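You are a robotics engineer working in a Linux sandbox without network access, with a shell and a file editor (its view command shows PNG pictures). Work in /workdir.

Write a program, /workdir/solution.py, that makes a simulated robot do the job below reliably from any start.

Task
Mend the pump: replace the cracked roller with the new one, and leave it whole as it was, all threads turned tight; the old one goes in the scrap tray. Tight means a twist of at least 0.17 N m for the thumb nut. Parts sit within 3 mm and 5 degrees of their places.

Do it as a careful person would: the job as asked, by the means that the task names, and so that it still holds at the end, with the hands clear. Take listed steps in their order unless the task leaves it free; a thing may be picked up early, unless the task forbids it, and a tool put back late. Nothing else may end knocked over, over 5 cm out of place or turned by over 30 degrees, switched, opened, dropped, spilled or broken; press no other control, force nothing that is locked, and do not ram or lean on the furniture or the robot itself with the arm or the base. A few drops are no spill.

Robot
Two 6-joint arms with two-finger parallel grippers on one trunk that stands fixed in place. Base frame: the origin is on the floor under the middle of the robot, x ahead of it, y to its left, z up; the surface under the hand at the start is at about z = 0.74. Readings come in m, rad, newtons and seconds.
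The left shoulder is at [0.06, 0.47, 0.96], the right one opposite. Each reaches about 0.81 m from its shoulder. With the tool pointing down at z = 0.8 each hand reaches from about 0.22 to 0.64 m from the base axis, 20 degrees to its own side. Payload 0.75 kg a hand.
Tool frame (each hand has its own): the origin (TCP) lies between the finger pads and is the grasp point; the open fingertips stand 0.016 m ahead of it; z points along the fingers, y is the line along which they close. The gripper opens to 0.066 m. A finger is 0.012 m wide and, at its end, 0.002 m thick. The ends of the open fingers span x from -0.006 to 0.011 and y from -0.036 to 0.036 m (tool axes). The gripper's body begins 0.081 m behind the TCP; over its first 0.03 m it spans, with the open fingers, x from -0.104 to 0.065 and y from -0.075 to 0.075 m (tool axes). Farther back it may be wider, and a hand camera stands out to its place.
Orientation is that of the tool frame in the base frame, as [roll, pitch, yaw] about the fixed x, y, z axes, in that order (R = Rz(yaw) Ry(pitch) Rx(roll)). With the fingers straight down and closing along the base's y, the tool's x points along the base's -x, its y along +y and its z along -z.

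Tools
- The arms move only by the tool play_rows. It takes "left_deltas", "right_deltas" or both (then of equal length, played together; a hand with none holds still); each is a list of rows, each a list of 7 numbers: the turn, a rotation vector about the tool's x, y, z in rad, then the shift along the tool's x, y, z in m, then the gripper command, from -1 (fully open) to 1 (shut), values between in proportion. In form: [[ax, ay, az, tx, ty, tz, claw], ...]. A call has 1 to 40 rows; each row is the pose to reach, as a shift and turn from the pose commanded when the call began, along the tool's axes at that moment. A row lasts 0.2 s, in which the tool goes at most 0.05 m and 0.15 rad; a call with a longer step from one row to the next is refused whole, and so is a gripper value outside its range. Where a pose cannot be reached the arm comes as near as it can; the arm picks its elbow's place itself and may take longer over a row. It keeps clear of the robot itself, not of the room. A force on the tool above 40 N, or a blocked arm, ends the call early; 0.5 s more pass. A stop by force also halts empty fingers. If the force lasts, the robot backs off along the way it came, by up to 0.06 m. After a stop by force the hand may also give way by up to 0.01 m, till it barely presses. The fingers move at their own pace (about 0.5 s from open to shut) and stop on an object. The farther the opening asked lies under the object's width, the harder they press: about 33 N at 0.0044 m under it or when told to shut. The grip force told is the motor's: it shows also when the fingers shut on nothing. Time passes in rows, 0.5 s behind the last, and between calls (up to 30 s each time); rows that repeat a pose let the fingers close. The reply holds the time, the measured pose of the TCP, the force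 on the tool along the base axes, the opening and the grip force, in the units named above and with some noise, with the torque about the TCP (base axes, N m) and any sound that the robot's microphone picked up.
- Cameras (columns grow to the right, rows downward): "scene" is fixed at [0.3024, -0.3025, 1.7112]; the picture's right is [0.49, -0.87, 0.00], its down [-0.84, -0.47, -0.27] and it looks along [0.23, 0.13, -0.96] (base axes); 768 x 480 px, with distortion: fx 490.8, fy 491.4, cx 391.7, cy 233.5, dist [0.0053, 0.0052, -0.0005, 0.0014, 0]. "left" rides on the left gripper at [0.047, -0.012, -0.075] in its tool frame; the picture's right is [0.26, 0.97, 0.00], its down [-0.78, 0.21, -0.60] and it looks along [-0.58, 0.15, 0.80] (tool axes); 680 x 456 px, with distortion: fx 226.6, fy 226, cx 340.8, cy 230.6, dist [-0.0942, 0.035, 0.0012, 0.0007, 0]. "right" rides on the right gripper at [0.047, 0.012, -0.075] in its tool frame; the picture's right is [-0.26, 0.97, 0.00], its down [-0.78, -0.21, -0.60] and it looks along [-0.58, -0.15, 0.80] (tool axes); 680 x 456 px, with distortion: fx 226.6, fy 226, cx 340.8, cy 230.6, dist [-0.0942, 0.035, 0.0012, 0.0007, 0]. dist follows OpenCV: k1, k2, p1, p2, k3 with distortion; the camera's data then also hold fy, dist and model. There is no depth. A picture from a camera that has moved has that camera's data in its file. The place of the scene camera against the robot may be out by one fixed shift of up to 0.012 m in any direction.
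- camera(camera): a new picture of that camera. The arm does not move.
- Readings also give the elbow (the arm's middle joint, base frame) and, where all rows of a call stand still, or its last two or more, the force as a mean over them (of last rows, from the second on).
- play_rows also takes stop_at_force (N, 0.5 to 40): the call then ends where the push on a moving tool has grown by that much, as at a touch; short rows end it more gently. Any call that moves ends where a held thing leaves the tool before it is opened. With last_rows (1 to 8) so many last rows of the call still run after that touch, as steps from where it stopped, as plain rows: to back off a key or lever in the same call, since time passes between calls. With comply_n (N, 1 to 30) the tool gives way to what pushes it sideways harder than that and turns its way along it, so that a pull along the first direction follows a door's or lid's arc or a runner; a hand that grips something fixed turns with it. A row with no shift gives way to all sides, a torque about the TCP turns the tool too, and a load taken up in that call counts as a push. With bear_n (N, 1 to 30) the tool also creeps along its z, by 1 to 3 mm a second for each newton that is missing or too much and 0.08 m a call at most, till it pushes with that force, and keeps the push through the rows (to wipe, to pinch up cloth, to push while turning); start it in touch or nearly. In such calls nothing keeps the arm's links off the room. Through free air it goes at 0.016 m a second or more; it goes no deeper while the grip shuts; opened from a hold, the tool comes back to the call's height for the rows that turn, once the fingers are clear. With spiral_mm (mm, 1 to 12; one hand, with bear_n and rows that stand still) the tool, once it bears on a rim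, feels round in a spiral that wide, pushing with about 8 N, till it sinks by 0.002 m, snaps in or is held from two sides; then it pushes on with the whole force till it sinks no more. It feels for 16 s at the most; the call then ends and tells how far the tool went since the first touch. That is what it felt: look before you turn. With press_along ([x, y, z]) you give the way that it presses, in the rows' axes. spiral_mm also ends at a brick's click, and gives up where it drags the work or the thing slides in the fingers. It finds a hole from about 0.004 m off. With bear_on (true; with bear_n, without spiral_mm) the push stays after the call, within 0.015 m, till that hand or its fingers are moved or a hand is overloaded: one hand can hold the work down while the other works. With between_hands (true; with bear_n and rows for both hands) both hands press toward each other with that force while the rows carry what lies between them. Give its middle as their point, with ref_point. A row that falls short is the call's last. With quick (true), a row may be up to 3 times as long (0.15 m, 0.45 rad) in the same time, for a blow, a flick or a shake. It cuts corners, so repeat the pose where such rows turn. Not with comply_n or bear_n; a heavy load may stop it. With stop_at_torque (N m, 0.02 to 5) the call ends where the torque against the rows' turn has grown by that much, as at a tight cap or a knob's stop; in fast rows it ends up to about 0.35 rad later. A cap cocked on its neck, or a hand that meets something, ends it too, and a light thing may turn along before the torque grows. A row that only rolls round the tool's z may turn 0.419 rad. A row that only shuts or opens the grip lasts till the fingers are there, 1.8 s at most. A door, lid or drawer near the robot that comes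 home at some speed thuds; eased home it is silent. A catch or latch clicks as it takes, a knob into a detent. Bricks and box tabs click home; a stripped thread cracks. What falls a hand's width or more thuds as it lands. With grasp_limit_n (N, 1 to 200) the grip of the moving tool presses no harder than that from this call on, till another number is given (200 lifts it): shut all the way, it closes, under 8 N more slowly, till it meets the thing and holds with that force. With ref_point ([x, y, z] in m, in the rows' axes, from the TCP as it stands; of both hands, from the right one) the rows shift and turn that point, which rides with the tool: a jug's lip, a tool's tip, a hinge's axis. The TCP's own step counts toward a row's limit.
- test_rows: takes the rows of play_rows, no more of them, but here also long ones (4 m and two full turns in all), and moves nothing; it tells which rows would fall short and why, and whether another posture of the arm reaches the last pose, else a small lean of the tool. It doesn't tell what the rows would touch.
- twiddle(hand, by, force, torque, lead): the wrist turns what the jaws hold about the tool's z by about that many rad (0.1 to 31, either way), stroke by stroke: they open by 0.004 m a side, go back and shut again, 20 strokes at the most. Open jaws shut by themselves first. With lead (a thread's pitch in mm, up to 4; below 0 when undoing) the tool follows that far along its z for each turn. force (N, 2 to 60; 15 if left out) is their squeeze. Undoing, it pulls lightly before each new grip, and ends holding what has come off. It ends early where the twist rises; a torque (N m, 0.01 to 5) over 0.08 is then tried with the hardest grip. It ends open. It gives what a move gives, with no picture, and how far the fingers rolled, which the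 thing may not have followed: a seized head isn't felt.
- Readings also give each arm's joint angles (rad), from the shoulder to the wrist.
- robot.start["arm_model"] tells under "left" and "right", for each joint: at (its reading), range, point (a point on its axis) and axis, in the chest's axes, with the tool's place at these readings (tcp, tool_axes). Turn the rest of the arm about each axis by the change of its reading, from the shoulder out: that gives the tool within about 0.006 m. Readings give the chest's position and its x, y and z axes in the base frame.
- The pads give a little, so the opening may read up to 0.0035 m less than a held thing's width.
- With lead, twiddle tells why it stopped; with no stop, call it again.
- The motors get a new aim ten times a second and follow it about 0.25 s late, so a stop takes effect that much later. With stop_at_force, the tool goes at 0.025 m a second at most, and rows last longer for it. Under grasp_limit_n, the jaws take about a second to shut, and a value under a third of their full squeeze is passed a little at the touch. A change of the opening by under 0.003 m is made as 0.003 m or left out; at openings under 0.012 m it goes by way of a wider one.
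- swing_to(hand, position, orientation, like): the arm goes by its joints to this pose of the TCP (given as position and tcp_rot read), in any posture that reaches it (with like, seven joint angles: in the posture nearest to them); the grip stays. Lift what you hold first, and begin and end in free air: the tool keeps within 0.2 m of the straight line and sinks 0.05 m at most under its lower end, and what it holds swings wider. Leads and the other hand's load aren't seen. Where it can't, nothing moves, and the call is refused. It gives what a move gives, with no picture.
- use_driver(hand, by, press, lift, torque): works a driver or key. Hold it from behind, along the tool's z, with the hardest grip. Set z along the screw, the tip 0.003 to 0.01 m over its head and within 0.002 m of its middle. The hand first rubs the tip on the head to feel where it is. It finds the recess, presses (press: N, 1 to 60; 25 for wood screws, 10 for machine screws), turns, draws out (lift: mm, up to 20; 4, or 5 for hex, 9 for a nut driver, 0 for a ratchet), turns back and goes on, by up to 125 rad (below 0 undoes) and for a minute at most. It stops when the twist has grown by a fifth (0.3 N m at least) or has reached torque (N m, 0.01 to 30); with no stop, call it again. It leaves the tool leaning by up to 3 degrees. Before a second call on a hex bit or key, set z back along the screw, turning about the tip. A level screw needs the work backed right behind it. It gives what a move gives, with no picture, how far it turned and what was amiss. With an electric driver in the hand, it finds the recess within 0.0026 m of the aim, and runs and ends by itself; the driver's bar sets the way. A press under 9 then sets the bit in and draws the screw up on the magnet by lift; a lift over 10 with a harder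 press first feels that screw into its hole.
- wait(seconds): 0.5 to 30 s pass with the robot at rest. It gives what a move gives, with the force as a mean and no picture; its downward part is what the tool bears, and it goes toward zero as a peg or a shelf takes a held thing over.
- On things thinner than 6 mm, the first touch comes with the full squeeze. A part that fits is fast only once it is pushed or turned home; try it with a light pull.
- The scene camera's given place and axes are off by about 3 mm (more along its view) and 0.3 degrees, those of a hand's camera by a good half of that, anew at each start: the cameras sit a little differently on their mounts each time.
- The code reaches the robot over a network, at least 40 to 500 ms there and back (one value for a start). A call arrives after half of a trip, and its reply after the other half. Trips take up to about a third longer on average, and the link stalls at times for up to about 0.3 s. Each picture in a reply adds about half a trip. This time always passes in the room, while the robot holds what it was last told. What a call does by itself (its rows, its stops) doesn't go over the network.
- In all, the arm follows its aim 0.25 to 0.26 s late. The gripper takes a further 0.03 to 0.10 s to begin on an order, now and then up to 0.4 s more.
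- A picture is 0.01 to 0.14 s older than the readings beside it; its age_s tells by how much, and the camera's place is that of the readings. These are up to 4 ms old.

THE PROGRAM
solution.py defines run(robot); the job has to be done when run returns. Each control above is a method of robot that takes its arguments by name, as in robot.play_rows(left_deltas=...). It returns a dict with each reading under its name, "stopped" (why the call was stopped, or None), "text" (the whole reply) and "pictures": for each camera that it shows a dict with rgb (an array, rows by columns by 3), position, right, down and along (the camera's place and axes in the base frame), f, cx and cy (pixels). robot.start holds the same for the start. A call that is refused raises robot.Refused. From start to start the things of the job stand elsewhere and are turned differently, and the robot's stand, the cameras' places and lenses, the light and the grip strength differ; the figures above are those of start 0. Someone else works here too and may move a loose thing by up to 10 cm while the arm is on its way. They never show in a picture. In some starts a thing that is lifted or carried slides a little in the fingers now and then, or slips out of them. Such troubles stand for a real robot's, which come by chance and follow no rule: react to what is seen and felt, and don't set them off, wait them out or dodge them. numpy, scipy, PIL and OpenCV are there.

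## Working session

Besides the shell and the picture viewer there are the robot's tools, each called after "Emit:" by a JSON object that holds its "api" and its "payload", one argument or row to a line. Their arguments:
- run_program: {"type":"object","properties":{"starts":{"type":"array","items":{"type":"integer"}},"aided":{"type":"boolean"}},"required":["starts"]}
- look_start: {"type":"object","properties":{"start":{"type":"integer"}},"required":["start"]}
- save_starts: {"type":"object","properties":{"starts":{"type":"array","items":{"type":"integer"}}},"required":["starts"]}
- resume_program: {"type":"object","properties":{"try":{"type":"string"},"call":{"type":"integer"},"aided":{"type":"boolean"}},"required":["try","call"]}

Start 0 reads:
clock: 0.0
left_position: [0.3534, 0.0216, 0.9941]
left_tcp_rot: [3.127, -0.012, 3.14]
left_ft_force: [-0.1, 1.4, -0.8]
left_moment: [-0.02, -0.03, -0.01]
left_opening: 0.066
left_finger_force: 0.1
left_joint angles: [0.991, 0.724, 0.0, 0.686, 0.003, 1.751, 0.988]
left_elbow: [0.193, 0.266, 1.1449]
right_position: [0.3223, -0.3083, 1.0541]
right_tcp_rot: [-3.136, -0.007, 3.142]
right_ft_force: [0.4, -0.6, 0.6]
right_moment: [0.03, 0.04, 0.0]
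right_opening: 0.066
right_finger_force: 0.0
right_joint angles: [0.552, -0.162, 0.0, 1.773, 0.0, 1.541, 0.55]
right_elbow: [0.069, -0.4648, 1.2659]
chest position: [-0.0, -0.0001, 0.9601]
chest axes: [[1.0, -0.0004, 0.0], [0.0004, 1.0, 0.0], [0.0, 0.0, 1.0]]
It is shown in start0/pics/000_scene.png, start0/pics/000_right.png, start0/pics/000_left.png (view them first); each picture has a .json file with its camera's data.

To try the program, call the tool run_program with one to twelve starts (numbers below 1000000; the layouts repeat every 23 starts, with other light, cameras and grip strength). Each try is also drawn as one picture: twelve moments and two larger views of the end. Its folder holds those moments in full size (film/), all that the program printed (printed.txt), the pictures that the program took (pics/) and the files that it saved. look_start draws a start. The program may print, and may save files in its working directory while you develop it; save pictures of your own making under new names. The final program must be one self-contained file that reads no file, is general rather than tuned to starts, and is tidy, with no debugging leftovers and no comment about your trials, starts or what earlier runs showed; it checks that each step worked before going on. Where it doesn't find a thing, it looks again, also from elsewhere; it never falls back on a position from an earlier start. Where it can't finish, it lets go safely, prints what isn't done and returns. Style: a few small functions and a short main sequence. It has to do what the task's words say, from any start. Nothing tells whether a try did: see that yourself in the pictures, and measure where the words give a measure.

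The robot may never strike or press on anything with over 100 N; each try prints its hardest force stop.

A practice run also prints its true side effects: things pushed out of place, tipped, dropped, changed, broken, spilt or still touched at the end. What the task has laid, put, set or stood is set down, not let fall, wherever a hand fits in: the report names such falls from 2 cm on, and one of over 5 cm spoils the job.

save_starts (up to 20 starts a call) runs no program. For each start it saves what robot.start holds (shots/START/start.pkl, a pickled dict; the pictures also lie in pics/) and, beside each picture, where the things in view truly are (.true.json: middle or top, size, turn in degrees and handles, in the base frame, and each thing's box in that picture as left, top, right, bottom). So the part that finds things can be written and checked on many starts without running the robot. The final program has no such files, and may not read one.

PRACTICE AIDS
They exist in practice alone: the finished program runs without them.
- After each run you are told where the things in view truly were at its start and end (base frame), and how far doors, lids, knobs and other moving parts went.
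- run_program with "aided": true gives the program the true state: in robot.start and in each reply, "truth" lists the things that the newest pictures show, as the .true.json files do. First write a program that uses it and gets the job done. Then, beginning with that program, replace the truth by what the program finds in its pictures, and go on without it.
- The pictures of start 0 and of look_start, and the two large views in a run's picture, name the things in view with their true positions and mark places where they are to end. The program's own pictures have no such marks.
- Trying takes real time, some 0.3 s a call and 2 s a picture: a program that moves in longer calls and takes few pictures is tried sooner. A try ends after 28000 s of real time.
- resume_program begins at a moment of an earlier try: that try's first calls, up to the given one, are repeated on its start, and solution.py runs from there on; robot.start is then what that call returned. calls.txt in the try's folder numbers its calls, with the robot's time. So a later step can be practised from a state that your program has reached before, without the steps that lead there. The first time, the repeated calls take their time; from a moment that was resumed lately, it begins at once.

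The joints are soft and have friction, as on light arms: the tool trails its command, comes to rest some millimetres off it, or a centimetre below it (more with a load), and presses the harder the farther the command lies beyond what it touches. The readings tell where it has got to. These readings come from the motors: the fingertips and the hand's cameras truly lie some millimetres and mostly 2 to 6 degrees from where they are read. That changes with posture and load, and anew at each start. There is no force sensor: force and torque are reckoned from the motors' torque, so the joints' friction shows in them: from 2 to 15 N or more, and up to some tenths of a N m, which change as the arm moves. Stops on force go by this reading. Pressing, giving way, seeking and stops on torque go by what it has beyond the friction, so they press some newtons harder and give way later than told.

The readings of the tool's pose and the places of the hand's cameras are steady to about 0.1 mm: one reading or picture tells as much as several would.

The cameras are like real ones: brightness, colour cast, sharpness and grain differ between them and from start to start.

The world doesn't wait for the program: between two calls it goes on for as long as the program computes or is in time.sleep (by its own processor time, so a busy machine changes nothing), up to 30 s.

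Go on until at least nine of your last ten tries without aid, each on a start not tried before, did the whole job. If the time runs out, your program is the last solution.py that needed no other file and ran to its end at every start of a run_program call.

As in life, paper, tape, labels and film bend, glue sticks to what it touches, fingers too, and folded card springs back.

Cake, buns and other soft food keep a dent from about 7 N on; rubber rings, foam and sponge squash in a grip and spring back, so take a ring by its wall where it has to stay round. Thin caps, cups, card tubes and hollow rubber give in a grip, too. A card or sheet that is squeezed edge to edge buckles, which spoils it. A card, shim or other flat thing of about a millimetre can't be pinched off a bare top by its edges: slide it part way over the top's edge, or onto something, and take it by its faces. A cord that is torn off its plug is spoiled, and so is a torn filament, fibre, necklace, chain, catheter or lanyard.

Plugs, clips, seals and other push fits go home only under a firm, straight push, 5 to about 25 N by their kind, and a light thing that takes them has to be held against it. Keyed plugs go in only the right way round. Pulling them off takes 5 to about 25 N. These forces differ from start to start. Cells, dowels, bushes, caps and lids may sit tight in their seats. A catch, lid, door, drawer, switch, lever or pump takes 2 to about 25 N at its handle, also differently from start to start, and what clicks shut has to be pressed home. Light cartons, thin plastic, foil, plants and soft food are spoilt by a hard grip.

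```bash
cd /workdir; ls -laR . | head -50; cat start0/pics/*.json; nproc; free -g
```

```text
.:
total 16
drwxr-xr-x  4 agent agent 4096 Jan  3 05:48 .
drwxr-xr-x 22 root  root  4096 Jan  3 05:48 ..
drwxr-xr-x  2 agent agent 4096 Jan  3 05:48 pics
drwxr-xr-x  3 agent agent 4096 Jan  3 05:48 start0

./pics:
total 8
drwxr-xr-x 2 agent agent 4096 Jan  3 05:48 .
drwxr-xr-x 4 agent agent 4096 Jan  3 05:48 ..

./start0:
total 12
drwxr-xr-x 3 agent agent 4096 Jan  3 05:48 .
drwxr-xr-x 4 agent agent 4096 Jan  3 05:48 ..
drwxr-xr-x 2 agent agent 4096 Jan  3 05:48 pics

./start0/pics:
total 1392
drwxr-xr-x 2 agent agent   4096 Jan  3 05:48 .
drwxr-xr-x 3 agent agent   4096 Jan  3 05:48 ..
-rw-r--r-- 1 agent agent    275 Jan  1  1970 000_left.json
-rw-r--r-- 1 agent agent 428771 Jan  1  1970 000_left.png
-rw-r--r-- 1 agent agent    278 Jan  1  1970 000_right.json
-rw-r--r-- 1 agent agent 468550 Jan  1  1970 000_right.png
-rw-r--r-- 1 agent agent    277 Jan  1  1970 000_scene.json
-rw-r--r-- 1 agent agent 503404 Jan  1  1970 000_scene.png
{"position": [0.3067, 0.0079, 1.0704], "right": [-0.2528, 0.9675, 0.0155], "down": [0.7829, 0.1951, 0.5908], "along": [0.5685, 0.1614, -0.8067], "f": 226.6, "cx": 340.8, "cy": 230.6, "fy": 226.0, "dist": [-0.0942, 0.035, 0.0012, 0.0007, 0], "model": "radial", "age_s": 0.042}{"position": [0.2762, -0.2961, 1.1311], "right": [0.2562, 0.9666, -0.0077], "down": [0.7797, -0.2019, 0.5928], "along": [0.5714, -0.1579, -0.8053], "f": 226.6, "cx": 340.8, "cy": 230.6, "fy": 226.0, "dist": [-0.0942, 0.035, 0.0012, 0.0007, 0], "model": "radial", "age_s": 0.019}{"position": [0.3024, -0.3025, 1.7112], "right": [0.4871, -0.8734, 0.0], "down": [-0.8413, -0.4692, -0.2683], "along": [0.2343, 0.1307, -0.9633], "f": 490.8, "cx": 391.7, "cy": 233.5, "fy": 491.4, "dist":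 [0.0053, 0.0052, -0.0005, 0.0014, 0], "model": "radial", "age_s": 0.108}2
               total        used        free      shared  buff/cache   available
Mem:               3           0           3           0           0           3
Swap:              0           0           0
```

View /workdir/start0/pics/000_scene.png

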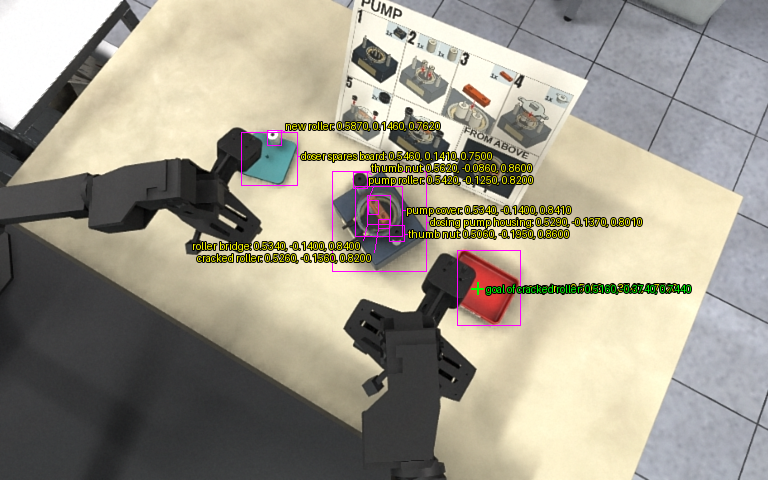

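View /workdir/start0/pics/000_right.png

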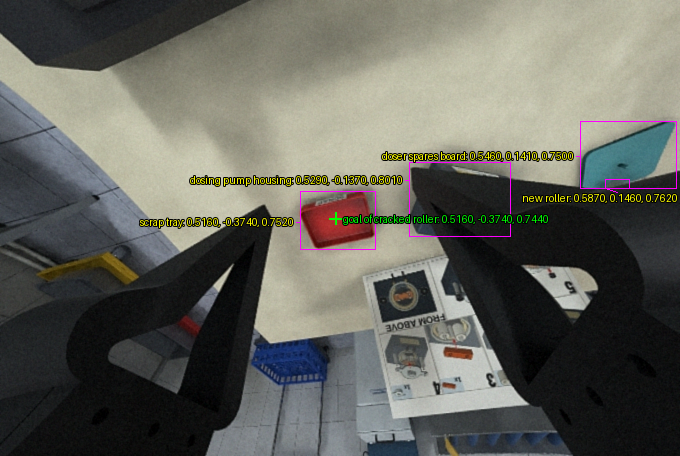

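View /workdir/start0/pics/000_left.png

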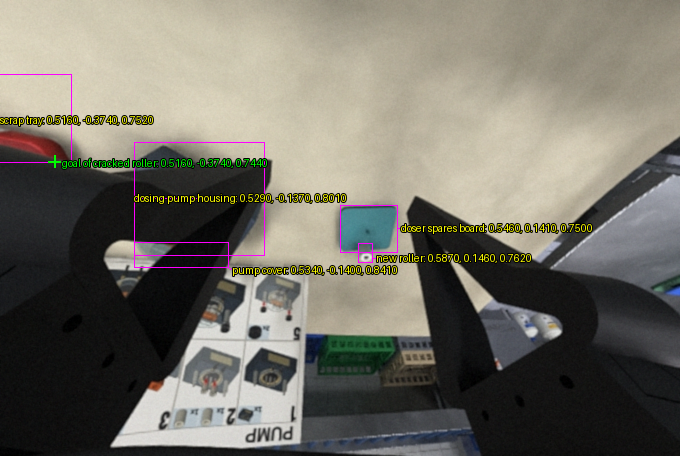

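Emit:
{"api": "save_starts", "payload": {
  "starts": [0,1,2,3,4,5,6,7,8,9,10,11]
}}

```text
shots/0: start.pkl, pics/000_scene.true.json, pics/000_right.true.json, pics/000_left.true.json
shots/1: start.pkl, pics/000_scene.true.json, pics/000_right.true.json, pics/000_left.true.json
shots/2: start.pkl, pics/000_scene.true.json, pics/000_right.true.json, pics/000_left.true.json
shots/3: start.pkl, pics/000_scene.true.json, pics/000_right.true.json, pics/000_left.true.json
shots/4: start.pkl, pics/000_scene.true.json, pics/000_right.true.json, pics/000_left.true.json
shots/5: start.pkl, pics/000_scene.true.json, pics/000_right.true.json, pics/000_left.true.json
shots/6: start.pkl, pics/000_scene.true.json, pics/000_right.true.json, pics/000_left.true.json
shots/7: start.pkl, pics/000_scene.true.json, pics/000_right.true.json, pics/000_left.true.json
shots/8: start.pkl, pics/000_scene.true.json, pics/000_right.true.json, pics/000_left.true.json
shots/9: start.pkl, pics/000_scene.true.json, pics/000_right.true.json, pics/000_left.true.json
shots/10: start.pkl, pics/000_scene.true.json, pics/000_right.true.json, pics/000_left.true.json
shots/11: start.pkl, pics/000_scene.true.json, pics/000_right.true.json, pics/000_left.true.json
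```

Emit:
{"api": "save_starts", "payload": {
  "starts": [12,13,14,15,16,17,18,19,20,21,22]
}}

```text
shots/12: start.pkl, pics/000_scene.true.json, pics/000_right.true.json, pics/000_left.true.json
shots/13: start.pkl, pics/000_scene.true.json, pics/000_right.true.json, pics/000_left.true.json
shots/14: start.pkl, pics/000_scene.true.json, pics/000_right.true.json, pics/000_left.true.json
shots/15: start.pkl, pics/000_scene.true.json, pics/000_right.true.json, pics/000_left.true.json
shots/16: start.pkl, pics/000_scene.true.json, pics/000_right.true.json, pics/000_left.true.json
shots/17: start.pkl, pics/000_scene.true.json, pics/000_right.true.json, pics/000_left.true.json
shots/18: start.pkl, pics/000_scene.true.json, pics/000_right.true.json, pics/000_left.true.json
shots/19: start.pkl, pics/000_scene.true.json, pics/000_right.true.json, pics/000_left.true.json
shots/20: start.pkl, pics/000_scene.true.json, pics/000_right.true.json, pics/000_left.true.json
shots/21: start.pkl, pics/000_scene.true.json, pics/000_right.true.json, pics/000_left.true.json
shots/22: start.pkl, pics/000_scene.true.json, pics/000_right.true.json, pics/000_left.true.json
```

```bash
cd /workdir; ls -R shots/0; cat shots/0/pics/000_scene.true.json; python3 -c "
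import pickle,numpy as np
d=pickle.load(open('shots/0/start.pkl','rb'))
for k,v in d.items():
    if k=='pictures':
        for c,p in v.items(): print(c,{a:(b if a!='rgb' else b.shape) for a,b in p.items()})
    else: print(k,repr(v))
"; python3 -V; pip list 2>/dev/null
```

```text
shots/0:
pics
start.pkl

shots/0/pics:
000_left.json
000_left.png
000_left.true.json
000_right.json
000_right.png
000_right.true.json
000_scene.json
000_scene.png
000_scene.true.json
{"time_s": 0.0, "things": [{"name": "dosing pump housing", "centre": [0.529, -0.137, 0.801], "size": [0.156, 0.132, 0.123], "yaw": -117.0, "tilt": 0, "foot_top_z": [0.74, 0.863], "box": [332, 171, 426, 271]}, {"name": "pump roller", "centre": [0.542, -0.125, 0.82], "size": [0.022, 0.022, 0.028], "yaw": -117.0, "tilt": 0, "foot_top_z": [0.806, 0.834], "box": [368, 200, 378, 214]}, {"name": "new roller", "centre": [0.587, 0.146, 0.762], "size": [0.022, 0.022, 0.028], "yaw": 110.0, "tilt": 0, "foot_top_z": [0.748, 0.776], "box": [267, 130, 281, 145]}, {"name": "roller bridge", "centre": [0.534, -0.14, 0.84], "size": [0.054, 0.016, 0.011], "yaw": -117.0, "tilt": 0, "foot_top_z": [0.834, 0.845], "box": [367, 195, 390, 224]}, {"name": "pump cover", "centre": [0.534, -0.14, 0.841], "size": [0.144, 0.086, 0.052], "yaw": -117.0, "tilt": 0, "foot_top_z": [0.815, 0.867], "box": [355, 186, 402, 236]}, {"name": "thumb nut", "centre": [0.562, -0.086, 0.86], "size": [0.025, 0.025, 0.018], "yaw": -117.0, "tilt": 0, "foot_top_z": [0.851, 0.869], "box": [353, 172, 367, 188]}, {"name": "thumb nut", "centre": [0.506, -0.195, 0.86], "size": [0.025, 0.025, 0.018], "yaw": -117.0, "tilt": 0, "foot_top_z": [0.851, 0.869], "box": [389, 225, 404, 241]}, {"name": "cracked roller", "centre": [0.526, -0.156, 0.82], "size": [0.022, 0.022, 0.028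], "yaw": -117.0, "tilt": 0, "foot_top_z": [0.806, 0.834], "box": [378, 219, 389, 228]}, {"name": "scrap tray", "top": [0.516, -0.374, 0.744], "size": [0.124, 0.094], "yaw": -91.0}, {"name": "doser spares board", "centre": [0.546, 0.141, 0.75], "size": [0.1, 0.1, 0.02], "yaw": -78.0, "tilt": 0, "foot_top_z": [0.74, 0.76], "box": [241, 132, 297, 185]}, {"name": "scrap tray", "centre": [0.516, -0.374, 0.752], "size": [0.13, 0.1, 0.025], "yaw": -91.0, "tilt": 0, "foot_top_z": [0.74, 0.765], "box": [457, 250, 520, 325]}]}stopped None
text 'clock: 0.0\nleft_position: [0.3534, 0.0216, 0.9941]\nleft_tcp_rot: [3.127, -0.012, 3.14]\nleft_ft_force: [-0.1, 1.4, -0.8]\nleft_moment: [-0.02, -0.03, -0.01]\nleft_opening: 0.066\nleft_finger_force: 0.1\nleft_joint angles: [0.991, 0.724, 0.0, 0.686, 0.003, 1.751, 0.988]\nleft_elbow: [0.193, 0.266, 1.1449]\nright_position: [0.3223, -0.3083, 1.0541]\nright_tcp_rot: [-3.136, -0.007, 3.142]\nright_ft_force: [0.4, -0.6, 0.6]\nright_moment: [0.03, 0.04, 0.0]\nright_opening: 0.066\nright_finger_force: 0.0\nright_joint angles: [0.552, -0.162, 0.0, 1.773, 0.0, 1.541, 0.55]\nright_elbow: [0.069, -0.4648, 1.2659]\nchest position: [-0.0, -0.0001, 0.9601]\nchest axes: [[1.0, -0.0004, 0.0], [0.0004, 1.0, 0.0], [0.0, 0.0, 1.0]]'
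clock 0.0
left_position [0.3534, 0.0216, 0.9941]
left_tcp_rot [3.127, -0.012, 3.14]
left_ft_force [-0.1, 1.4, -0.8]
left_moment [-0.02, -0.03, -0.01]
left_opening 0.066
left_finger_force 0.1
left_joint angles [0.991, 0.724, 0.0, 0.686, 0.003, 1.751, 0.988]
left_elbow [0.193, 0.266, 1.1449]
right_position [0.3223, -0.3083, 1.0541]
right_tcp_rot [-3.136, -0.007, 3.142]
right_ft_force [0.4, -0.6, 0.6]
right_moment [0.03, 0.04, 0.0]
right_opening 0.066
right_finger_force 0.0
right_joint angles [0.552, -0.162, 0.0, 1.773, 0.0, 1.541, 0.55]
right_elbow [0.069, -0.4648, 1.2659]
chest position [-0.0, -0.0001, 0.9601]
chest axes [[1.0, -0.0004, 0.0], [0.0004, 1.0, 0.0], [0.0, 0.0, 1.0]]
scene {'position': array([ 0.3024, -0.3025,  1.7112]), 'right': array([ 0.4871, -0.8734,  0.    ]), 'down': array([-0.8413, -0.4692, -0.2683]), 'along': array([ 0.2343,  0.1307, -0.9633]), 'f': 490.8, 'cx': 391.7, 'cy': 233.5, 'fy': 491.4, 'dist': array([ 0.0053,  0.0052, -0.0005,  0.0014,  0.    ]), 'model': 'radial', 'age_s': 0.108, 'rgb': (480, 768, 3)}
right {'position': array([ 0.2762, -0.2961,  1.1311]), 'right': array([ 0.2562,  0.9666, -0.0077]), 'down': array([ 0.7797, -0.2019,  0.5928]), 'along': array([ 0.5714, -0.1579, -0.8053]), 'f': 226.6, 'cx': 340.8, 'cy': 230.6, 'fy': 226.0, 'dist': array([-0.0942,  0.035 ,  0.0012,  0.0007,  0.    ]), 'model': 'radial', 'age_s': 0.019, 'rgb': (456, 680, 3)}
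left {'position': array([0.3067, 0.0079, 1.0704]), 'right': array([-0.2528,  0.9675,  0.0155]), 'down': array([0.7829, 0.1951, 0.5908]), 'along': array([ 0.5685,  0.1614, -0.8067]), 'f': 226.6, 'cx': 340.8, 'cy': 230.6, 'fy': 226.0, 'dist': array([-0.0942,  0.035 ,  0.0012,  0.0007,  0.    ]), 'model': 'radial', 'age_s': 0.042, 'rgb': (456, 680, 3)}
arm_model {'left': {'at': [0.99047, 0.72361, 0.00017, 0.68504, 0.00262, 1.75144, 0.98821], 'range': [[-3.05433, 3.05433], [-1.81514, 1.22173], [0.0, 0.0], [0.03491, 3.10669], [-3.05433, 3.05433], [-1.8326, 2.19911], [-3.05433, 3.05433]], 'point': [[0.06, 0.47, -0.048], [0.06, 0.47, 0.0], [0.06, 0.47, 0.0], [0.1934, 0.2666, 0.1854], [0.3016, 0.1015, 0.2177], [0.3557, 0.019, 0.2338], [0.3544, 0.0204, 0.1291]], 'axis': [[0.0, 0.0, -1.0], [0.8363, 0.5482, 0.0], [0.0, 0.0, 0.0], [0.8363, 0.5482, 0.0], [-0.5411, 0.8253, -0.1614], [0.8366, 0.5479, -0.0026], [0.0123, -0.014, 0.9998]], 'slides': [False, False, False, False, False, False, False], 'tcp': [0.3533, 0.0218, 0.0341], 'tool_axes': [[-0.9999, 0.0018, 0.0116], [0.002, 0.9999, 0.014], [-0.0115, 0.014, -0.9998]]}, 'right': {'at': [0.55222, -0.16232, 0.0, 1.77273, -0.00017, 1.54078, 0.55065], 'range': [[-3.05433, 3.05433], [-1.81514, 1.22173], [0.0, 0.0], [0.03491, 3.10669], [-3.05433, 3.05433], [-1.8326, 2.19911], [-3.05433, 3.05433]], 'point': [[0.06, -0.47, -0.0481], [0.06, -0.47, 0.0], [0.06, -0.47, 0.0], [0.0687, -0.4646, 0.3057], [0.2389, -0.3598, 0.2978], [0.3239, -0.3074, 0.2938], [0.3231, -0.3079, 0.1891]], 'axis': [[0.0, 0.0, 1.0], [-0.5246, 0.8513, 0.0], [0.0, 0.0, 0.0], [-0.5246, 0.8513, 0.0], [0.8507, 0.5242, -0.0396], [-0.5246, 0.8513, -0.0002], [-0.0081, -0.0052, -1.0]], 'slides': [False, False, False, False, False, False, False], 'tcp': [0.3224, -0.3084, 0.0941],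 'tool_axes': [[-1.0, -0.0009, 0.0073], [-0.0009, 1.0, -0.0052], [-0.0073, -0.0052, -1.0]]}}
Python 3.13.15
```

```bash
cd /workdir; python3 -c "
import json,pickle,cv2,numpy as np
print(cv2.__version__, np.__version__)
for s in range(23):
    t=json.load(open(f'shots/{s}/pics/000_scene.true.json'))['things']
    d=pickle.load(open(f'shots/{s}/start.pkl','rb'))
    print(s, 'L',d['left_position'],'R',d['right_position'],'chest',d['chest position'],'cam',d['pictures']['scene']['position'], d['pictures']['scene']['f'],d['pictures']['left']['f'])
    for o in t:
        if 'centre' in o: print('    ',o['name'],o['centre'],o['size'],o['yaw'],o['foot_top_z'])
"
```

```text
4.12.0 2.3.5
0 L [0.3534, 0.0216, 0.9941] R [0.3223, -0.3083, 1.0541] chest [-0.0, -0.0001, 0.9601] cam [ 0.3024 -0.3025  1.7112] 490.8 226.6
     dosing pump housing [0.529, -0.137, 0.801] [0.156, 0.132, 0.123] -117.0 [0.74, 0.863]
     pump roller [0.542, -0.125, 0.82] [0.022, 0.022, 0.028] -117.0 [0.806, 0.834]
     new roller [0.587, 0.146, 0.762] [0.022, 0.022, 0.028] 110.0 [0.748, 0.776]
     roller bridge [0.534, -0.14, 0.84] [0.054, 0.016, 0.011] -117.0 [0.834, 0.845]
     pump cover [0.534, -0.14, 0.841] [0.144, 0.086, 0.052] -117.0 [0.815, 0.867]
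     thumb nut [0.562, -0.086, 0.86] [0.025, 0.025, 0.018] -117.0 [0.851, 0.869]
     thumb nut [0.506, -0.195, 0.86] [0.025, 0.025, 0.018] -117.0 [0.851, 0.869]
     cracked roller [0.526, -0.156, 0.82] [0.022, 0.022, 0.028] -117.0 [0.806, 0.834]
     doser spares board [0.546, 0.141, 0.75] [0.1, 0.1, 0.02] -78.0 [0.74, 0.76]
     scrap tray [0.516, -0.374, 0.752] [0.13, 0.1, 0.025] -91.0 [0.74, 0.765]
1 L [0.2629, 0.1241, 1.0773] R [0.3273, -0.1349, 0.9965] chest [-0.0001, 0.0001, 0.9599] cam [0.3871 0.6781 1.4411] 642.1 226.6
     dosing pump housing [0.429, 0.052, 0.801] [0.156, 0.132, 0.123] -135.0 [0.74, 0.863]
     pump roller [0.445, 0.06, 0.82] [0.022, 0.022, 0.028] -135.0 [0.806, 0.834]
     new roller [0.603, 0.219, 0.751] [0.022, 0.022, 0.028] 87.0 [0.736, 0.766]
     roller bridge [0.433, 0.048, 0.84] [0.054, 0.016, 0.011] -135.0 [0.834, 0.845]
     pump cover [0.433, 0.048, 0.841] [0.144, 0.086, 0.052] -135.0 [0.815, 0.867]
     thumb nut [0.476, 0.091, 0.86] [0.025, 0.025, 0.018] -135.0 [0.851, 0.869]
     thumb nut [0.39, 0.005, 0.86] [0.025, 0.025, 0.018] -135.0 [0.851, 0.869]
     cracked roller [0.421, 0.036, 0.82] [0.022, 0.022, 0.028] -135.0 [0.806, 0.834]
     scrap tray [0.525, -0.239, 0.752] [0.13, 0.1, 0.025] -85.0 [0.74, 0.765]
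     doser spares board [0.531, 0.244, 0.75] [0.1, 0.1, 0.02] -90.0 [0.74, 0.76]
2 L [0.345, 0.0771, 0.9949] R [0.3324, -0.2545, 1.048] chest [0.0001, -0.0, 0.96] cam [ 0.0426 -0.7075  1.3622] 579.1 226.6
     dosing pump housing [0.507, -0.104, 0.801] [0.156, 0.132, 0.123] -118.0 [0.74, 0.863]
     pump roller [0.521, -0.091, 0.82] [0.022, 0.022, 0.028] -118.0 [0.806, 0.834]
     new roller [0.471, 0.215, 0.751] [0.022, 0.022, 0.028] -119.0 [0.736, 0.766]
     roller bridge [0.513, -0.107, 0.84] [0.054, 0.016, 0.011] -118.0 [0.834, 0.845]
     pump cover [0.513, -0.107, 0.841] [0.144, 0.086, 0.052] -118.0 [0.815, 0.867]
     thumb nut [0.541, -0.053, 0.86] [0.025, 0.025, 0.018] -118.0 [0.851, 0.869]
     thumb nut [0.484, -0.16, 0.86] [0.025, 0.025, 0.018] -118.0 [0.851, 0.869]
     cracked roller [0.505, -0.122, 0.82] [0.022, 0.022, 0.028] -118.0 [0.806, 0.834]
     doser spares board [0.536, 0.158, 0.75] [0.1, 0.1, 0.02] -95.0 [0.74, 0.76]
     scrap tray [0.51, -0.39, 0.752] [0.13, 0.1, 0.025] -107.0 [0.74, 0.765]
3 L [0.3867, 0.2321, 0.9972] R [0.3426, -0.0872, 0.9962] chest [0.0001, -0.0001, 0.9599] cam [0.4329 0.6062 1.4833] 592.1 226.6
     dosing pump housing [0.482, 0.067, 0.801] [0.156, 0.132, 0.123] -73.0 [0.74, 0.863]
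     pump roller [0.482, 0.085, 0.82] [0.022, 0.022, 0.028] -73.0 [0.806, 0.834]
     new roller [0.615, 0.249, 0.754] [0.022, 0.022, 0.028] -167.0 [0.74, 0.768]
     roller bridge [0.487, 0.069, 0.84] [0.054, 0.016, 0.011] -73.0 [0.834, 0.845]
     pump cover [0.487, 0.069, 0.841] [0.144, 0.086, 0.052] -73.0 [0.815, 0.867]
     thumb nut [0.469, 0.127, 0.86] [0.025, 0.025, 0.018] -73.0 [0.851, 0.869]
     thumb nut [0.506, 0.011, 0.86] [0.025, 0.025, 0.018] -73.0 [0.851, 0.869]
     cracked roller [0.493, 0.052, 0.82] [0.022, 0.022, 0.028] -73.0 [0.806, 0.834]
     doser spares board [0.587, 0.339, 0.75] [0.1, 0.1, 0.02] -97.0 [0.74, 0.76]
     scrap tray [0.55, -0.223, 0.752] [0.13, 0.1, 0.025] -80.0 [0.74, 0.765]
4 L [0.2902, 0.0197, 1.0577] R [0.3356, -0.2502, 1.0854] chest [0.0001, 0.0001, 0.9601] cam [0.2466 0.4738 1.4331] 628.6 226.6
     dosing pump housing [0.455, -0.143, 0.801] [0.156, 0.132, 0.123] -126.0 [0.74, 0.863]
     pump roller [0.47, -0.132, 0.82] [0.022, 0.022, 0.028] -126.0 [0.806, 0.834]
     new roller [0.636, 0.119, 0.751] [0.022, 0.022, 0.028] -94.0 [0.738, 0.764]
     roller bridge [0.46, -0.146, 0.84] [0.054, 0.016, 0.011] -126.0 [0.834, 0.845]
     pump cover [0.46, -0.146, 0.841] [0.144, 0.086, 0.052] -126.0 [0.815, 0.867]
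     thumb nut [0.496, -0.097, 0.86] [0.025, 0.025, 0.018] -126.0 [0.851, 0.869]
     thumb nut [0.425, -0.196, 0.86] [0.025, 0.025, 0.018] -126.0 [0.851, 0.869]
     cracked roller [0.45, -0.16, 0.82] [0.022, 0.022, 0.028] -126.0 [0.806, 0.834]
     doser spares board [0.568, 0.155, 0.75] [0.1, 0.1, 0.02] -93.0 [0.74, 0.76]
5 L [0.2769, 0.0877, 1.0665] R [0.411, -0.3015, 1.0244] chest [0.0001, -0.0, 0.96] cam [0.3008 0.5808 1.4636] 622.1 226.6
     dosing pump housing [0.456, -0.063, 0.801] [0.156, 0.132, 0.123] -145.0 [0.74, 0.863]
     pump roller [0.474, -0.058, 0.82] [0.022, 0.022, 0.028] -145.0 [0.806, 0.834]
     new roller [0.585, 0.178, 0.762] [0.022, 0.022, 0.028] 48.0 [0.748, 0.776]
     roller bridge [0.46, -0.068, 0.84] [0.054, 0.016, 0.011] -145.0 [0.834, 0.845]
     pump cover [0.46, -0.068, 0.841] [0.144, 0.086, 0.052] -145.0 [0.815, 0.867]
     thumb nut [0.51, -0.033, 0.86] [0.025, 0.025, 0.018] -145.0 [0.851, 0.869]
     thumb nut [0.41, -0.103, 0.86] [0.025, 0.025, 0.018] -145.0 [0.851, 0.869]
     cracked roller [0.445, -0.078, 0.82] [0.022, 0.022, 0.028] -145.0 [0.806, 0.834]
     scrap tray [0.57, -0.377, 0.752] [0.13, 0.1, 0.025] -107.0 [0.74, 0.765]
     doser spares board [0.552, 0.147, 0.75] [0.1, 0.1, 0.02] -73.0 [0.74, 0.76]
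6 L [0.3432, 0.0878, 1.031] R [0.339, -0.2451, 1.087] chest [0.0002, -0.0001, 0.9602] cam [ 0.2769 -0.7878  1.4185] 563.0 226.6
     dosing pump housing [0.465, -0.069, 0.801] [0.156, 0.132, 0.123] -140.0 [0.74, 0.863]
     pump roller [0.482, -0.062, 0.82] [0.022, 0.022, 0.028] -140.0 [0.806, 0.834]
     new roller [0.537, 0.207, 0.751] [0.022, 0.022, 0.028] 11.0 [0.736, 0.766]
     roller bridge [0.468, -0.073, 0.84] [0.054, 0.016, 0.011] -140.0 [0.834, 0.845]
     pump cover [0.468, -0.073, 0.841] [0.144, 0.086, 0.052] -140.0 [0.815, 0.867]
     thumb nut [0.515, -0.034, 0.86] [0.025, 0.025, 0.018] -140.0 [0.851, 0.869]
     thumb nut [0.422, -0.113, 0.86] [0.025, 0.025, 0.018] -140.0 [0.851, 0.869]
     cracked roller [0.455, -0.084, 0.82] [0.022, 0.022, 0.028] -140.0 [0.806, 0.834]
     doser spares board [0.587, 0.131, 0.75] [0.1, 0.1, 0.02] -86.0 [0.74, 0.76]
7 L [0.3636, 0.2065, 1.0187] R [0.2763, -0.089, 1.0709] chest [-0.0, -0.0, 0.9599] cam [ 0.3727 -0.5016  1.5952] 509.2 226.6
     dosing pump housing [0.471, 0.067, 0.801] [0.156, 0.132, 0.123] -29.0 [0.74, 0.863]
     pump roller [0.459, 0.08, 0.82] [0.022, 0.022, 0.028] -29.0 [0.806, 0.834]
     new roller [0.56, 0.306, 0.751] [0.022, 0.022, 0.028] -108.0 [0.738, 0.764]
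     roller bridge [0.474, 0.072, 0.84] [0.054, 0.016, 0.011] -29.0 [0.834, 0.845]
     pump cover [0.474, 0.072, 0.841] [0.144, 0.086, 0.052] -29.0 [0.815, 0.867]
     thumb nut [0.421, 0.101, 0.86] [0.025, 0.025, 0.018] -29.0 [0.851, 0.869]
     thumb nut [0.528, 0.043, 0.86] [0.025, 0.025, 0.018] -29.0 [0.851, 0.869]
     cracked roller [0.489, 0.064, 0.82] [0.022, 0.022, 0.028] -29.0 [0.806, 0.834]
     doser spares board [0.621, 0.271, 0.75] [0.1, 0.1, 0.02] -107.0 [0.74, 0.76]
8 L [0.3355, 0.1139, 1.0246] R [0.3561, -0.2194, 1.0226] chest [-0.0001, -0.0, 0.96] cam [ 0.4004 -0.7079  1.4249] 510.7 226.6
     dosing pump housing [0.46, -0.059, 0.801] [0.156, 0.132, 0.123] -83.0 [0.74, 0.863]
     pump roller [0.463, -0.041, 0.82] [0.022, 0.022, 0.028] -83.0 [0.806, 0.834]
     new roller [0.564, 0.263, 0.751] [0.022, 0.022, 0.028] -10.0 [0.738, 0.764]
     roller bridge [0.466, -0.058, 0.84] [0.054, 0.016, 0.011] -83.0 [0.834, 0.845]
     pump cover [0.466, -0.058, 0.841] [0.144, 0.086, 0.052] -83.0 [0.815, 0.867]
     thumb nut [0.458, 0.002, 0.86] [0.025, 0.025, 0.018] -83.0 [0.851, 0.869]
     thumb nut [0.473, -0.119, 0.86] [0.025, 0.025, 0.018] -83.0 [0.851, 0.869]
     cracked roller [0.468, -0.075, 0.82] [0.022, 0.022, 0.028] -83.0 [0.806, 0.834]
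     scrap tray [0.546, -0.304, 0.752] [0.13, 0.1, 0.025] -87.0 [0.74, 0.765]
     doser spares board [0.549, 0.196, 0.75] [0.1, 0.1, 0.02] -97.0 [0.74, 0.76]
9 L [0.3417, 0.0935, 0.9957] R [0.3671, -0.1999, 1.0337] chest [0.0002, 0.0003, 0.96] cam [ 0.1728 -1.0439  1.5153] 654.2 226.6
     dosing pump housing [0.456, -0.087, 0.801] [0.156, 0.132, 0.123] -63.0 [0.74, 0.863]
     pump roller [0.454, -0.069, 0.82] [0.022, 0.022, 0.028] -63.0 [0.806, 0.834]
     new roller [0.581, 0.268, 0.751] [0.022, 0.022, 0.028] -175.0 [0.736, 0.766]
     roller bridge [0.462, -0.084, 0.84] [0.054, 0.016, 0.011] -63.0 [0.834, 0.845]
     pump cover [0.462, -0.084, 0.841] [0.144, 0.086, 0.052] -63.0 [0.815, 0.867]
     thumb nut [0.434, -0.03, 0.86] [0.025, 0.025, 0.018] -63.0 [0.851, 0.869]
     thumb nut [0.49, -0.138, 0.86] [0.025, 0.025, 0.018] -63.0 [0.851, 0.869]
     cracked roller [0.47, -0.099, 0.82] [0.022, 0.022, 0.028] -63.0 [0.806, 0.834]
     doser spares board [0.581, 0.192, 0.75] [0.1, 0.1, 0.02] -92.0 [0.74, 0.76]
     scrap tray [0.575, -0.302, 0.752] [0.13, 0.1, 0.025] -66.0 [0.74, 0.765]
10 L [0.3086, 0.1754, 1.0687] R [0.3391, -0.1005, 0.9959] chest [-0.0, 0.0, 0.96] cam [0.3403 0.6125 1.5092] 577.3 226.6
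     dosing pump housing [0.417, 0.053, 0.801] [0.156, 0.132, 0.123] -144.0 [0.74, 0.863]
     pump roller [0.434, 0.059, 0.82] [0.022, 0.022, 0.028] -144.0 [0.806, 0.834]
     new roller [0.553, 0.267, 0.762] [0.022, 0.022, 0.028] 52.0 [0.748, 0.776]
     roller bridge [0.421, 0.048, 0.84] [0.054, 0.016, 0.011] -144.0 [0.834, 0.845]
     pump cover [0.421, 0.048, 0.841] [0.144, 0.086, 0.052] -144.0 [0.815, 0.867]
     thumb nut [0.47, 0.085, 0.86] [0.025, 0.025, 0.018] -144.0 [0.851, 0.869]
     thumb nut [0.371, 0.012, 0.86] [0.025, 0.025, 0.018] -144.0 [0.851, 0.869]
     cracked roller [0.407, 0.038, 0.82] [0.022, 0.022, 0.028] -144.0 [0.806, 0.834]
     scrap tray [0.497, -0.267, 0.752] [0.13, 0.1, 0.025] -87.0 [0.74, 0.765]
     doser spares board [0.501, 0.236, 0.75] [0.1, 0.1, 0.02] -108.0 [0.74, 0.76]
11 L [0.3489, 0.0591, 0.9943] R [0.3946, -0.2609, 1.0292] chest [0.0001, 0.0, 0.96] cam [0.4049 0.5097 1.4947] 540.0 226.6
     dosing pump housing [0.503, -0.094, 0.801] [0.156, 0.132, 0.123] -123.0 [0.74, 0.863]
     pump roller [0.518, -0.083, 0.82] [0.022, 0.022, 0.028] -123.0 [0.806, 0.834]
     new roller [0.589, 0.212, 0.751] [0.022, 0.022, 0.028] -156.0 [0.738, 0.764]
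     roller bridge [0.508, -0.098, 0.84] [0.054, 0.016, 0.011] -123.0 [0.834, 0.845]
     pump cover [0.508, -0.098, 0.841] [0.144, 0.086, 0.052] -123.0 [0.815, 0.867]
     thumb nut [0.541, -0.046, 0.86] [0.025, 0.025, 0.018] -123.0 [0.851, 0.869]
     thumb nut [0.475, -0.149, 0.86] [0.025, 0.025, 0.018] -123.0 [0.851, 0.869]
     cracked roller [0.499, -0.112, 0.82] [0.022, 0.022, 0.028] -123.0 [0.806, 0.834]
     scrap tray [0.546, -0.308, 0.752] [0.13, 0.1, 0.025] -90.0 [0.74, 0.765]
     doser spares board [0.633, 0.147, 0.75] [0.1, 0.1, 0.02] -60.0 [0.74, 0.76]
12 L [0.3502, 0.0523, 1.022] R [0.4341, -0.3525, 1.0227] chest [-0.0003, 0.0001, 0.9599] cam [0.2231 0.4295 1.4711] 576.5 226.6
     dosing pump housing [0.526, -0.103, 0.801] [0.156, 0.132, 0.123] -117.0 [0.74, 0.863]
     pump roller [0.539, -0.09, 0.82] [0.022, 0.022, 0.028] -117.0 [0.806, 0.834]
     new roller [0.474, 0.146, 0.762] [0.022, 0.022, 0.028] -66.0 [0.748, 0.776]
     roller bridge [0.531, -0.105, 0.84] [0.054, 0.016, 0.011] -117.0 [0.834, 0.845]
     pump cover [0.531, -0.105, 0.841] [0.144, 0.086, 0.052] -117.0 [0.815, 0.867]
     thumb nut [0.558, -0.051, 0.86] [0.025, 0.025, 0.018] -117.0 [0.851, 0.869]
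     thumb nut [0.504, -0.16, 0.86] [0.025, 0.025, 0.018] -117.0 [0.851, 0.869]
     cracked roller [0.523, -0.121, 0.82] [0.022, 0.022, 0.028] -117.0 [0.806, 0.834]
     scrap tray [0.509, -0.358, 0.752] [0.13, 0.1, 0.025] -94.0 [0.74, 0.765]
     doser spares board [0.51, 0.17, 0.75] [0.1, 0.1, 0.02] -72.0 [0.74, 0.76]
13 L [0.3354, 0.1135, 0.9961] R [0.3077, -0.1754, 1.0902] chest [0.0001, 0.0001, 0.96] cam [ 0.1884 -0.8693  1.7242] 654.2 226.6
     dosing pump housing [0.464, -0.068, 0.801] [0.156, 0.132, 0.123] -52.0 [0.74, 0.863]
     pump roller [0.458, -0.051, 0.82] [0.022, 0.022, 0.028] -52.0 [0.806, 0.834]
     new roller [0.496, 0.188, 0.762] [0.022, 0.022, 0.028] -161.0 [0.748, 0.776]
     roller bridge [0.469, -0.064, 0.84] [0.054, 0.016, 0.011] -52.0 [0.834, 0.845]
     pump cover [0.469, -0.064, 0.841] [0.144, 0.086, 0.052] -52.0 [0.815, 0.867]
     thumb nut [0.431, -0.016, 0.86] [0.025, 0.025, 0.018] -52.0 [0.851, 0.869]
     thumb nut [0.507, -0.112, 0.86] [0.025, 0.025, 0.018] -52.0 [0.851, 0.869]
     cracked roller [0.48, -0.078, 0.82] [0.022, 0.022, 0.028] -52.0 [0.806, 0.834]
     doser spares board [0.522, 0.214, 0.75] [0.1, 0.1, 0.02] -81.0 [0.74, 0.76]
     scrap tray [0.5, -0.299, 0.752] [0.13, 0.1, 0.025] -117.0 [0.74, 0.765]
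14 L [0.2853, 0.0531, 1.0437] R [0.3441, -0.2863, 1.0882] chest [-0.0001, -0.0, 0.96] cam [0.149  0.2707 1.5374] 654.2 226.6
     dosing pump housing [0.464, -0.077, 0.801] [0.156, 0.132, 0.123] -102.0 [0.74, 0.863]
     pump roller [0.474, -0.061, 0.82] [0.022, 0.022, 0.028] -102.0 [0.806, 0.834]
     new roller [0.597, 0.102, 0.751] [0.022, 0.022, 0.028] -97.0 [0.738, 0.764]
     roller bridge [0.47, -0.078, 0.84] [0.054, 0.016, 0.011] -102.0 [0.834, 0.845]
     pump cover [0.47, -0.078, 0.841] [0.144, 0.086, 0.052] -102.0 [0.815, 0.867]
     thumb nut [0.482, -0.018, 0.86] [0.025, 0.025, 0.018] -102.0 [0.851, 0.869]
     cracked roller [0.467, -0.095, 0.82] [0.022, 0.022, 0.028] -102.0 [0.806, 0.834]
     doser spares board [0.526, 0.146, 0.75] [0.1, 0.1, 0.02] -100.0 [0.74, 0.76]
     scrap tray [0.562, -0.342, 0.752] [0.13, 0.1, 0.025] -88.0 [0.74, 0.765]
15 L [0.3263, 0.1374, 0.9971] R [0.2992, -0.189, 1.0988] chest [-0.0001, 0.0001, 0.9601] cam [ 0.3167 -0.7109  1.4462] 522.3 226.6
     dosing pump housing [0.434, -0.002, 0.801] [0.156, 0.132, 0.123] -114.0 [0.74, 0.863]
     pump roller [0.447, 0.011, 0.82] [0.022, 0.022, 0.028] -114.0 [0.806, 0.834]
     new roller [0.586, 0.195, 0.754] [0.022, 0.022, 0.028] -149.0 [0.74, 0.768]
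     roller bridge [0.44, -0.005, 0.84] [0.054, 0.016, 0.011] -114.0 [0.834, 0.845]
     pump cover [0.44, -0.005, 0.841] [0.144, 0.086, 0.052] -114.0 [0.815, 0.867]
     thumb nut [0.465, 0.051, 0.86] [0.025, 0.025, 0.018] -114.0 [0.851, 0.869]
     thumb nut [0.414, -0.06, 0.86] [0.025, 0.025, 0.018] -114.0 [0.851, 0.869]
     cracked roller [0.432, -0.02, 0.82] [0.022, 0.022, 0.028] -114.0 [0.806, 0.834]
     doser spares board [0.495, 0.228, 0.75] [0.1, 0.1, 0.02] -68.0 [0.74, 0.76]
     scrap tray [0.524, -0.311, 0.752] [0.13, 0.1, 0.025] -72.0 [0.74, 0.765]
16 L [0.3388, 0.1023, 0.9968] R [0.3027, -0.1846, 1.0975] chest [0.0001, -0.0001, 0.96] cam [ 0.3855 -0.6252  1.5335] 510.0 226.6
     dosing pump housing [0.467, -0.088, 0.801] [0.156, 0.132, 0.123] -117.0 [0.74, 0.863]
     pump roller [0.481, -0.076, 0.82] [0.022, 0.022, 0.028] -117.0 [0.806, 0.834]
     new roller [0.557, 0.16, 0.762] [0.022, 0.022, 0.028] -76.0 [0.748, 0.776]
     roller bridge [0.473, -0.091, 0.84] [0.054, 0.016, 0.011] -117.0 [0.834, 0.845]
     pump cover [0.473, -0.091, 0.841] [0.144, 0.086, 0.052] -117.0 [0.815, 0.867]
     thumb nut [0.501, -0.037, 0.86] [0.025, 0.025, 0.018] -117.0 [0.851, 0.869]
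     thumb nut [0.445, -0.145, 0.86] [0.025, 0.025, 0.018] -117.0 [0.851, 0.869]
     cracked roller [0.465, -0.106, 0.82] [0.022, 0.022, 0.028] -117.0 [0.806, 0.834]
     doser spares board [0.533, 0.211, 0.75] [0.1, 0.1, 0.02] -98.0 [0.74, 0.76]
17 L [0.2843, 0.0579, 1.0564] R [0.3598, -0.2141, 1.0319] chest [-0.0, 0.0001, 0.96] cam [0.3058 0.4998 1.5044] 583.1 226.6
     dosing pump housing [0.437, -0.074, 0.801] [0.156, 0.132, 0.123] -120.0 [0.74, 0.863]
     pump roller [0.451, -0.062, 0.82] [0.022, 0.022, 0.028] -120.0 [0.806, 0.834]
     new roller [0.561, 0.197, 0.762] [0.022, 0.022, 0.028] 9.0 [0.748, 0.776]
     roller bridge [0.443, -0.077, 0.84] [0.054, 0.016, 0.011] -120.0 [0.834, 0.845]
     pump cover [0.443, -0.077, 0.841] [0.144, 0.086, 0.052] -120.0 [0.815, 0.867]
     thumb nut [0.473, -0.024, 0.86] [0.025, 0.025, 0.018] -120.0 [0.851, 0.869]
     thumb nut [0.412, -0.129, 0.86] [0.025, 0.025, 0.018] -120.0 [0.851, 0.869]
     cracked roller [0.434, -0.092, 0.82] [0.022, 0.022, 0.028] -120.0 [0.806, 0.834]
     scrap tray [0.501, -0.299, 0.752] [0.13, 0.1, 0.025] -115.0 [0.74, 0.765]
     doser spares board [0.538, 0.171, 0.75] [0.1, 0.1, 0.02] -118.0 [0.74, 0.76]
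18 L [0.3504, 0.0539, 0.9948] R [0.3553, -0.221, 1.0424] chest [-0.0001, 0.0, 0.96] cam [ 0.2749 -0.1855  1.7049] 603.0 226.6
     dosing pump housing [0.443, -0.094, 0.801] [0.156, 0.132, 0.123] -22.0 [0.74, 0.863]
     pump roller [0.429, -0.082, 0.82] [0.022, 0.022, 0.028] -22.0 [0.806, 0.834]
     new roller [0.583, 0.129, 0.762] [0.022, 0.022, 0.028] 14.0 [0.748, 0.776]
     roller bridge [0.445, -0.088, 0.84] [0.054, 0.016, 0.011] -22.0 [0.834, 0.845]
     pump cover [0.445, -0.088, 0.841] [0.144, 0.086, 0.052] -22.0 [0.815, 0.867]
     thumb nut [0.388, -0.065, 0.86] [0.025, 0.025, 0.018] -22.0 [0.851, 0.869]
     thumb nut [0.501, -0.111, 0.86] [0.025, 0.025, 0.018] -22.0 [0.851, 0.869]
     cracked roller [0.461, -0.095, 0.82] [0.022, 0.022, 0.028] -22.0 [0.806, 0.834]
     doser spares board [0.552, 0.171, 0.75] [0.1, 0.1, 0.02] -97.0 [0.74, 0.76]
     scrap tray [0.555, -0.314, 0.752] [0.13, 0.1, 0.025] -76.0 [0.74, 0.765]
19 L [0.3226, 0.1473, 1.0298] R [0.3109, -0.1699, 1.0812] chest [-0.0001, 0.0, 0.9599] cam [0.4383 0.6549 1.5532] 576.3 226.6
     dosing pump housing [0.355, -0.016, 0.801] [0.156, 0.132, 0.123] -140.0 [0.74, 0.863]
     pump roller [0.372, -0.01, 0.82] [0.022, 0.022, 0.028] -140.0 [0.806, 0.834]
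     new roller [0.578, 0.222, 0.762] [0.022, 0.022, 0.028] 91.0 [0.748, 0.776]
     roller bridge [0.359, -0.021, 0.84] [0.054, 0.016, 0.011] -140.0 [0.834, 0.845]
     pump cover [0.359, -0.021, 0.841] [0.144, 0.086, 0.052] -140.0 [0.815, 0.867]
     thumb nut [0.406, 0.018, 0.86] [0.025, 0.025, 0.018] -140.0 [0.851, 0.869]
     thumb nut [0.312, -0.06, 0.86] [0.025, 0.025, 0.018] -140.0 [0.851, 0.869]
     cracked roller [0.345, -0.032, 0.82] [0.022, 0.022, 0.028] -140.0 [0.806, 0.834]
     doser spares board [0.53, 0.239, 0.75] [0.1, 0.1, 0.02] -78.0 [0.74, 0.76]
     scrap tray [0.549, -0.264, 0.752] [0.13, 0.1, 0.025] -88.0 [0.74, 0.765]
20 L [0.3341, 0.118, 0.9962] R [0.3117, -0.1696, 1.1054] chest [-0.0001, -0.0001, 0.96] cam [ 0.1384 -0.6461  1.316 ] 637.5 226.6
     dosing pump housing [0.441, -0.035, 0.801] [0.156, 0.132, 0.123] -97.0 [0.74, 0.863]
     pump roller [0.449, -0.019, 0.82] [0.022, 0.022, 0.028] -97.0 [0.806, 0.834]
     new roller [0.545, 0.249, 0.762] [0.022, 0.022, 0.028] 59.0 [0.748, 0.776]
     roller bridge [0.447, -0.036, 0.84] [0.054, 0.016, 0.011] -97.0 [0.834, 0.845]
     pump cover [0.447, -0.036, 0.841] [0.144, 0.086, 0.052] -97.0 [0.815, 0.867]
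     thumb nut [0.454, 0.024, 0.86] [0.025, 0.025, 0.018] -97.0 [0.851, 0.869]
     thumb nut [0.44, -0.097, 0.86] [0.025, 0.025, 0.018] -97.0 [0.851, 0.869]
     cracked roller [0.445, -0.053, 0.82] [0.022, 0.022, 0.028] -97.0 [0.806, 0.834]
     doser spares board [0.516, 0.237, 0.75] [0.1, 0.1, 0.02] -117.0 [0.74, 0.76]
     scrap tray [0.57, -0.223, 0.752] [0.13, 0.1, 0.025] -123.0 [0.74, 0.765]
21 L [0.3485, 0.0612, 0.9949] R [0.3974, -0.302, 1.0433] chest [-0.0002, 0.0001, 0.96] cam [0.229  0.5187 1.4474] 633.7 226.6
     dosing pump housing [0.475, -0.077, 0.801] [0.156, 0.132, 0.123] -168.0 [0.74, 0.863]
     pump roller [0.494, -0.079, 0.82] [0.022, 0.022, 0.028] -168.0 [0.806, 0.834]
     new roller [0.523, 0.142, 0.754] [0.022, 0.022, 0.028] -27.0 [0.74, 0.768]
     roller bridge [0.477, -0.083, 0.84] [0.054, 0.016, 0.011] -168.0 [0.834, 0.845]
     pump cover [0.477, -0.083, 0.841] [0.144, 0.086, 0.052] -168.0 [0.815, 0.867]
     thumb nut [0.536, -0.071, 0.86] [0.025, 0.025, 0.018] -168.0 [0.851, 0.869]
     thumb nut [0.417, -0.095, 0.86] [0.025, 0.025, 0.018] -168.0 [0.851, 0.869]
     cracked roller [0.46, -0.086, 0.82] [0.022, 0.022, 0.028] -168.0 [0.806, 0.834]
     doser spares board [0.55, 0.23, 0.75] [0.1, 0.1, 0.02] -80.0 [0.74, 0.76]
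     scrap tray [0.622, -0.288, 0.752] [0.13, 0.1, 0.025] -105.0 [0.74, 0.765]
22 L [0.3469, 0.0717, 1.0206] R [0.3372, -0.2477, 1.0952] chest [-0.0, 0.0, 0.9602] cam [0.2082 0.5513 1.3758] 567.3 226.6
     dosing pump housing [0.516, -0.102, 0.801] [0.156, 0.132, 0.123] -110.0 [0.74, 0.863]
     pump roller [0.528, -0.088, 0.82] [0.022, 0.022, 0.028] -110.0 [0.806, 0.834]
     new roller [0.542, 0.209, 0.754] [0.022, 0.022, 0.028] 169.0 [0.74, 0.768]
     roller bridge [0.522, -0.104, 0.84] [0.054, 0.016, 0.011] -110.0 [0.834, 0.845]
     pump cover [0.522, -0.104, 0.841] [0.144, 0.086, 0.052] -110.0 [0.815, 0.867]
     thumb nut [0.543, -0.047, 0.86] [0.025, 0.025, 0.018] -110.0 [0.851, 0.869]
     thumb nut [0.501, -0.161, 0.86] [0.025, 0.025, 0.018] -110.0 [0.851, 0.869]
     cracked roller [0.516, -0.12, 0.82] [0.022, 0.022, 0.028] -110.0 [0.806, 0.834]
     doser spares board [0.512, 0.132, 0.75] [0.1, 0.1, 0.02] -87.0 [0.74, 0.76]
     scrap tray [0.582, -0.333, 0.752] [0.13, 0.1, 0.025] -66.0 [0.74, 0.765]
```

```bash
cd /workdir; mkdir -p v; python3 -c "
import json,pickle,cv2,numpy as np
im=cv2.imread('shots/0/pics/000_scene.png')
cv2.imwrite('v/a.png',cv2.resize(im[0:290,320:600],None,fx=4,fy=4,interpolation=cv2.INTER_CUBIC))
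ims=[cv2.resize(cv2.imread(f'shots/{s}/pics/000_scene.png'),(576,360)) for s in range(12)]
cv2.imwrite('v/b.png',np.vstack([np.hstack(ims[i*3:i*3+3]) for i in range(4)]))
"
```

```text
(no output)
```

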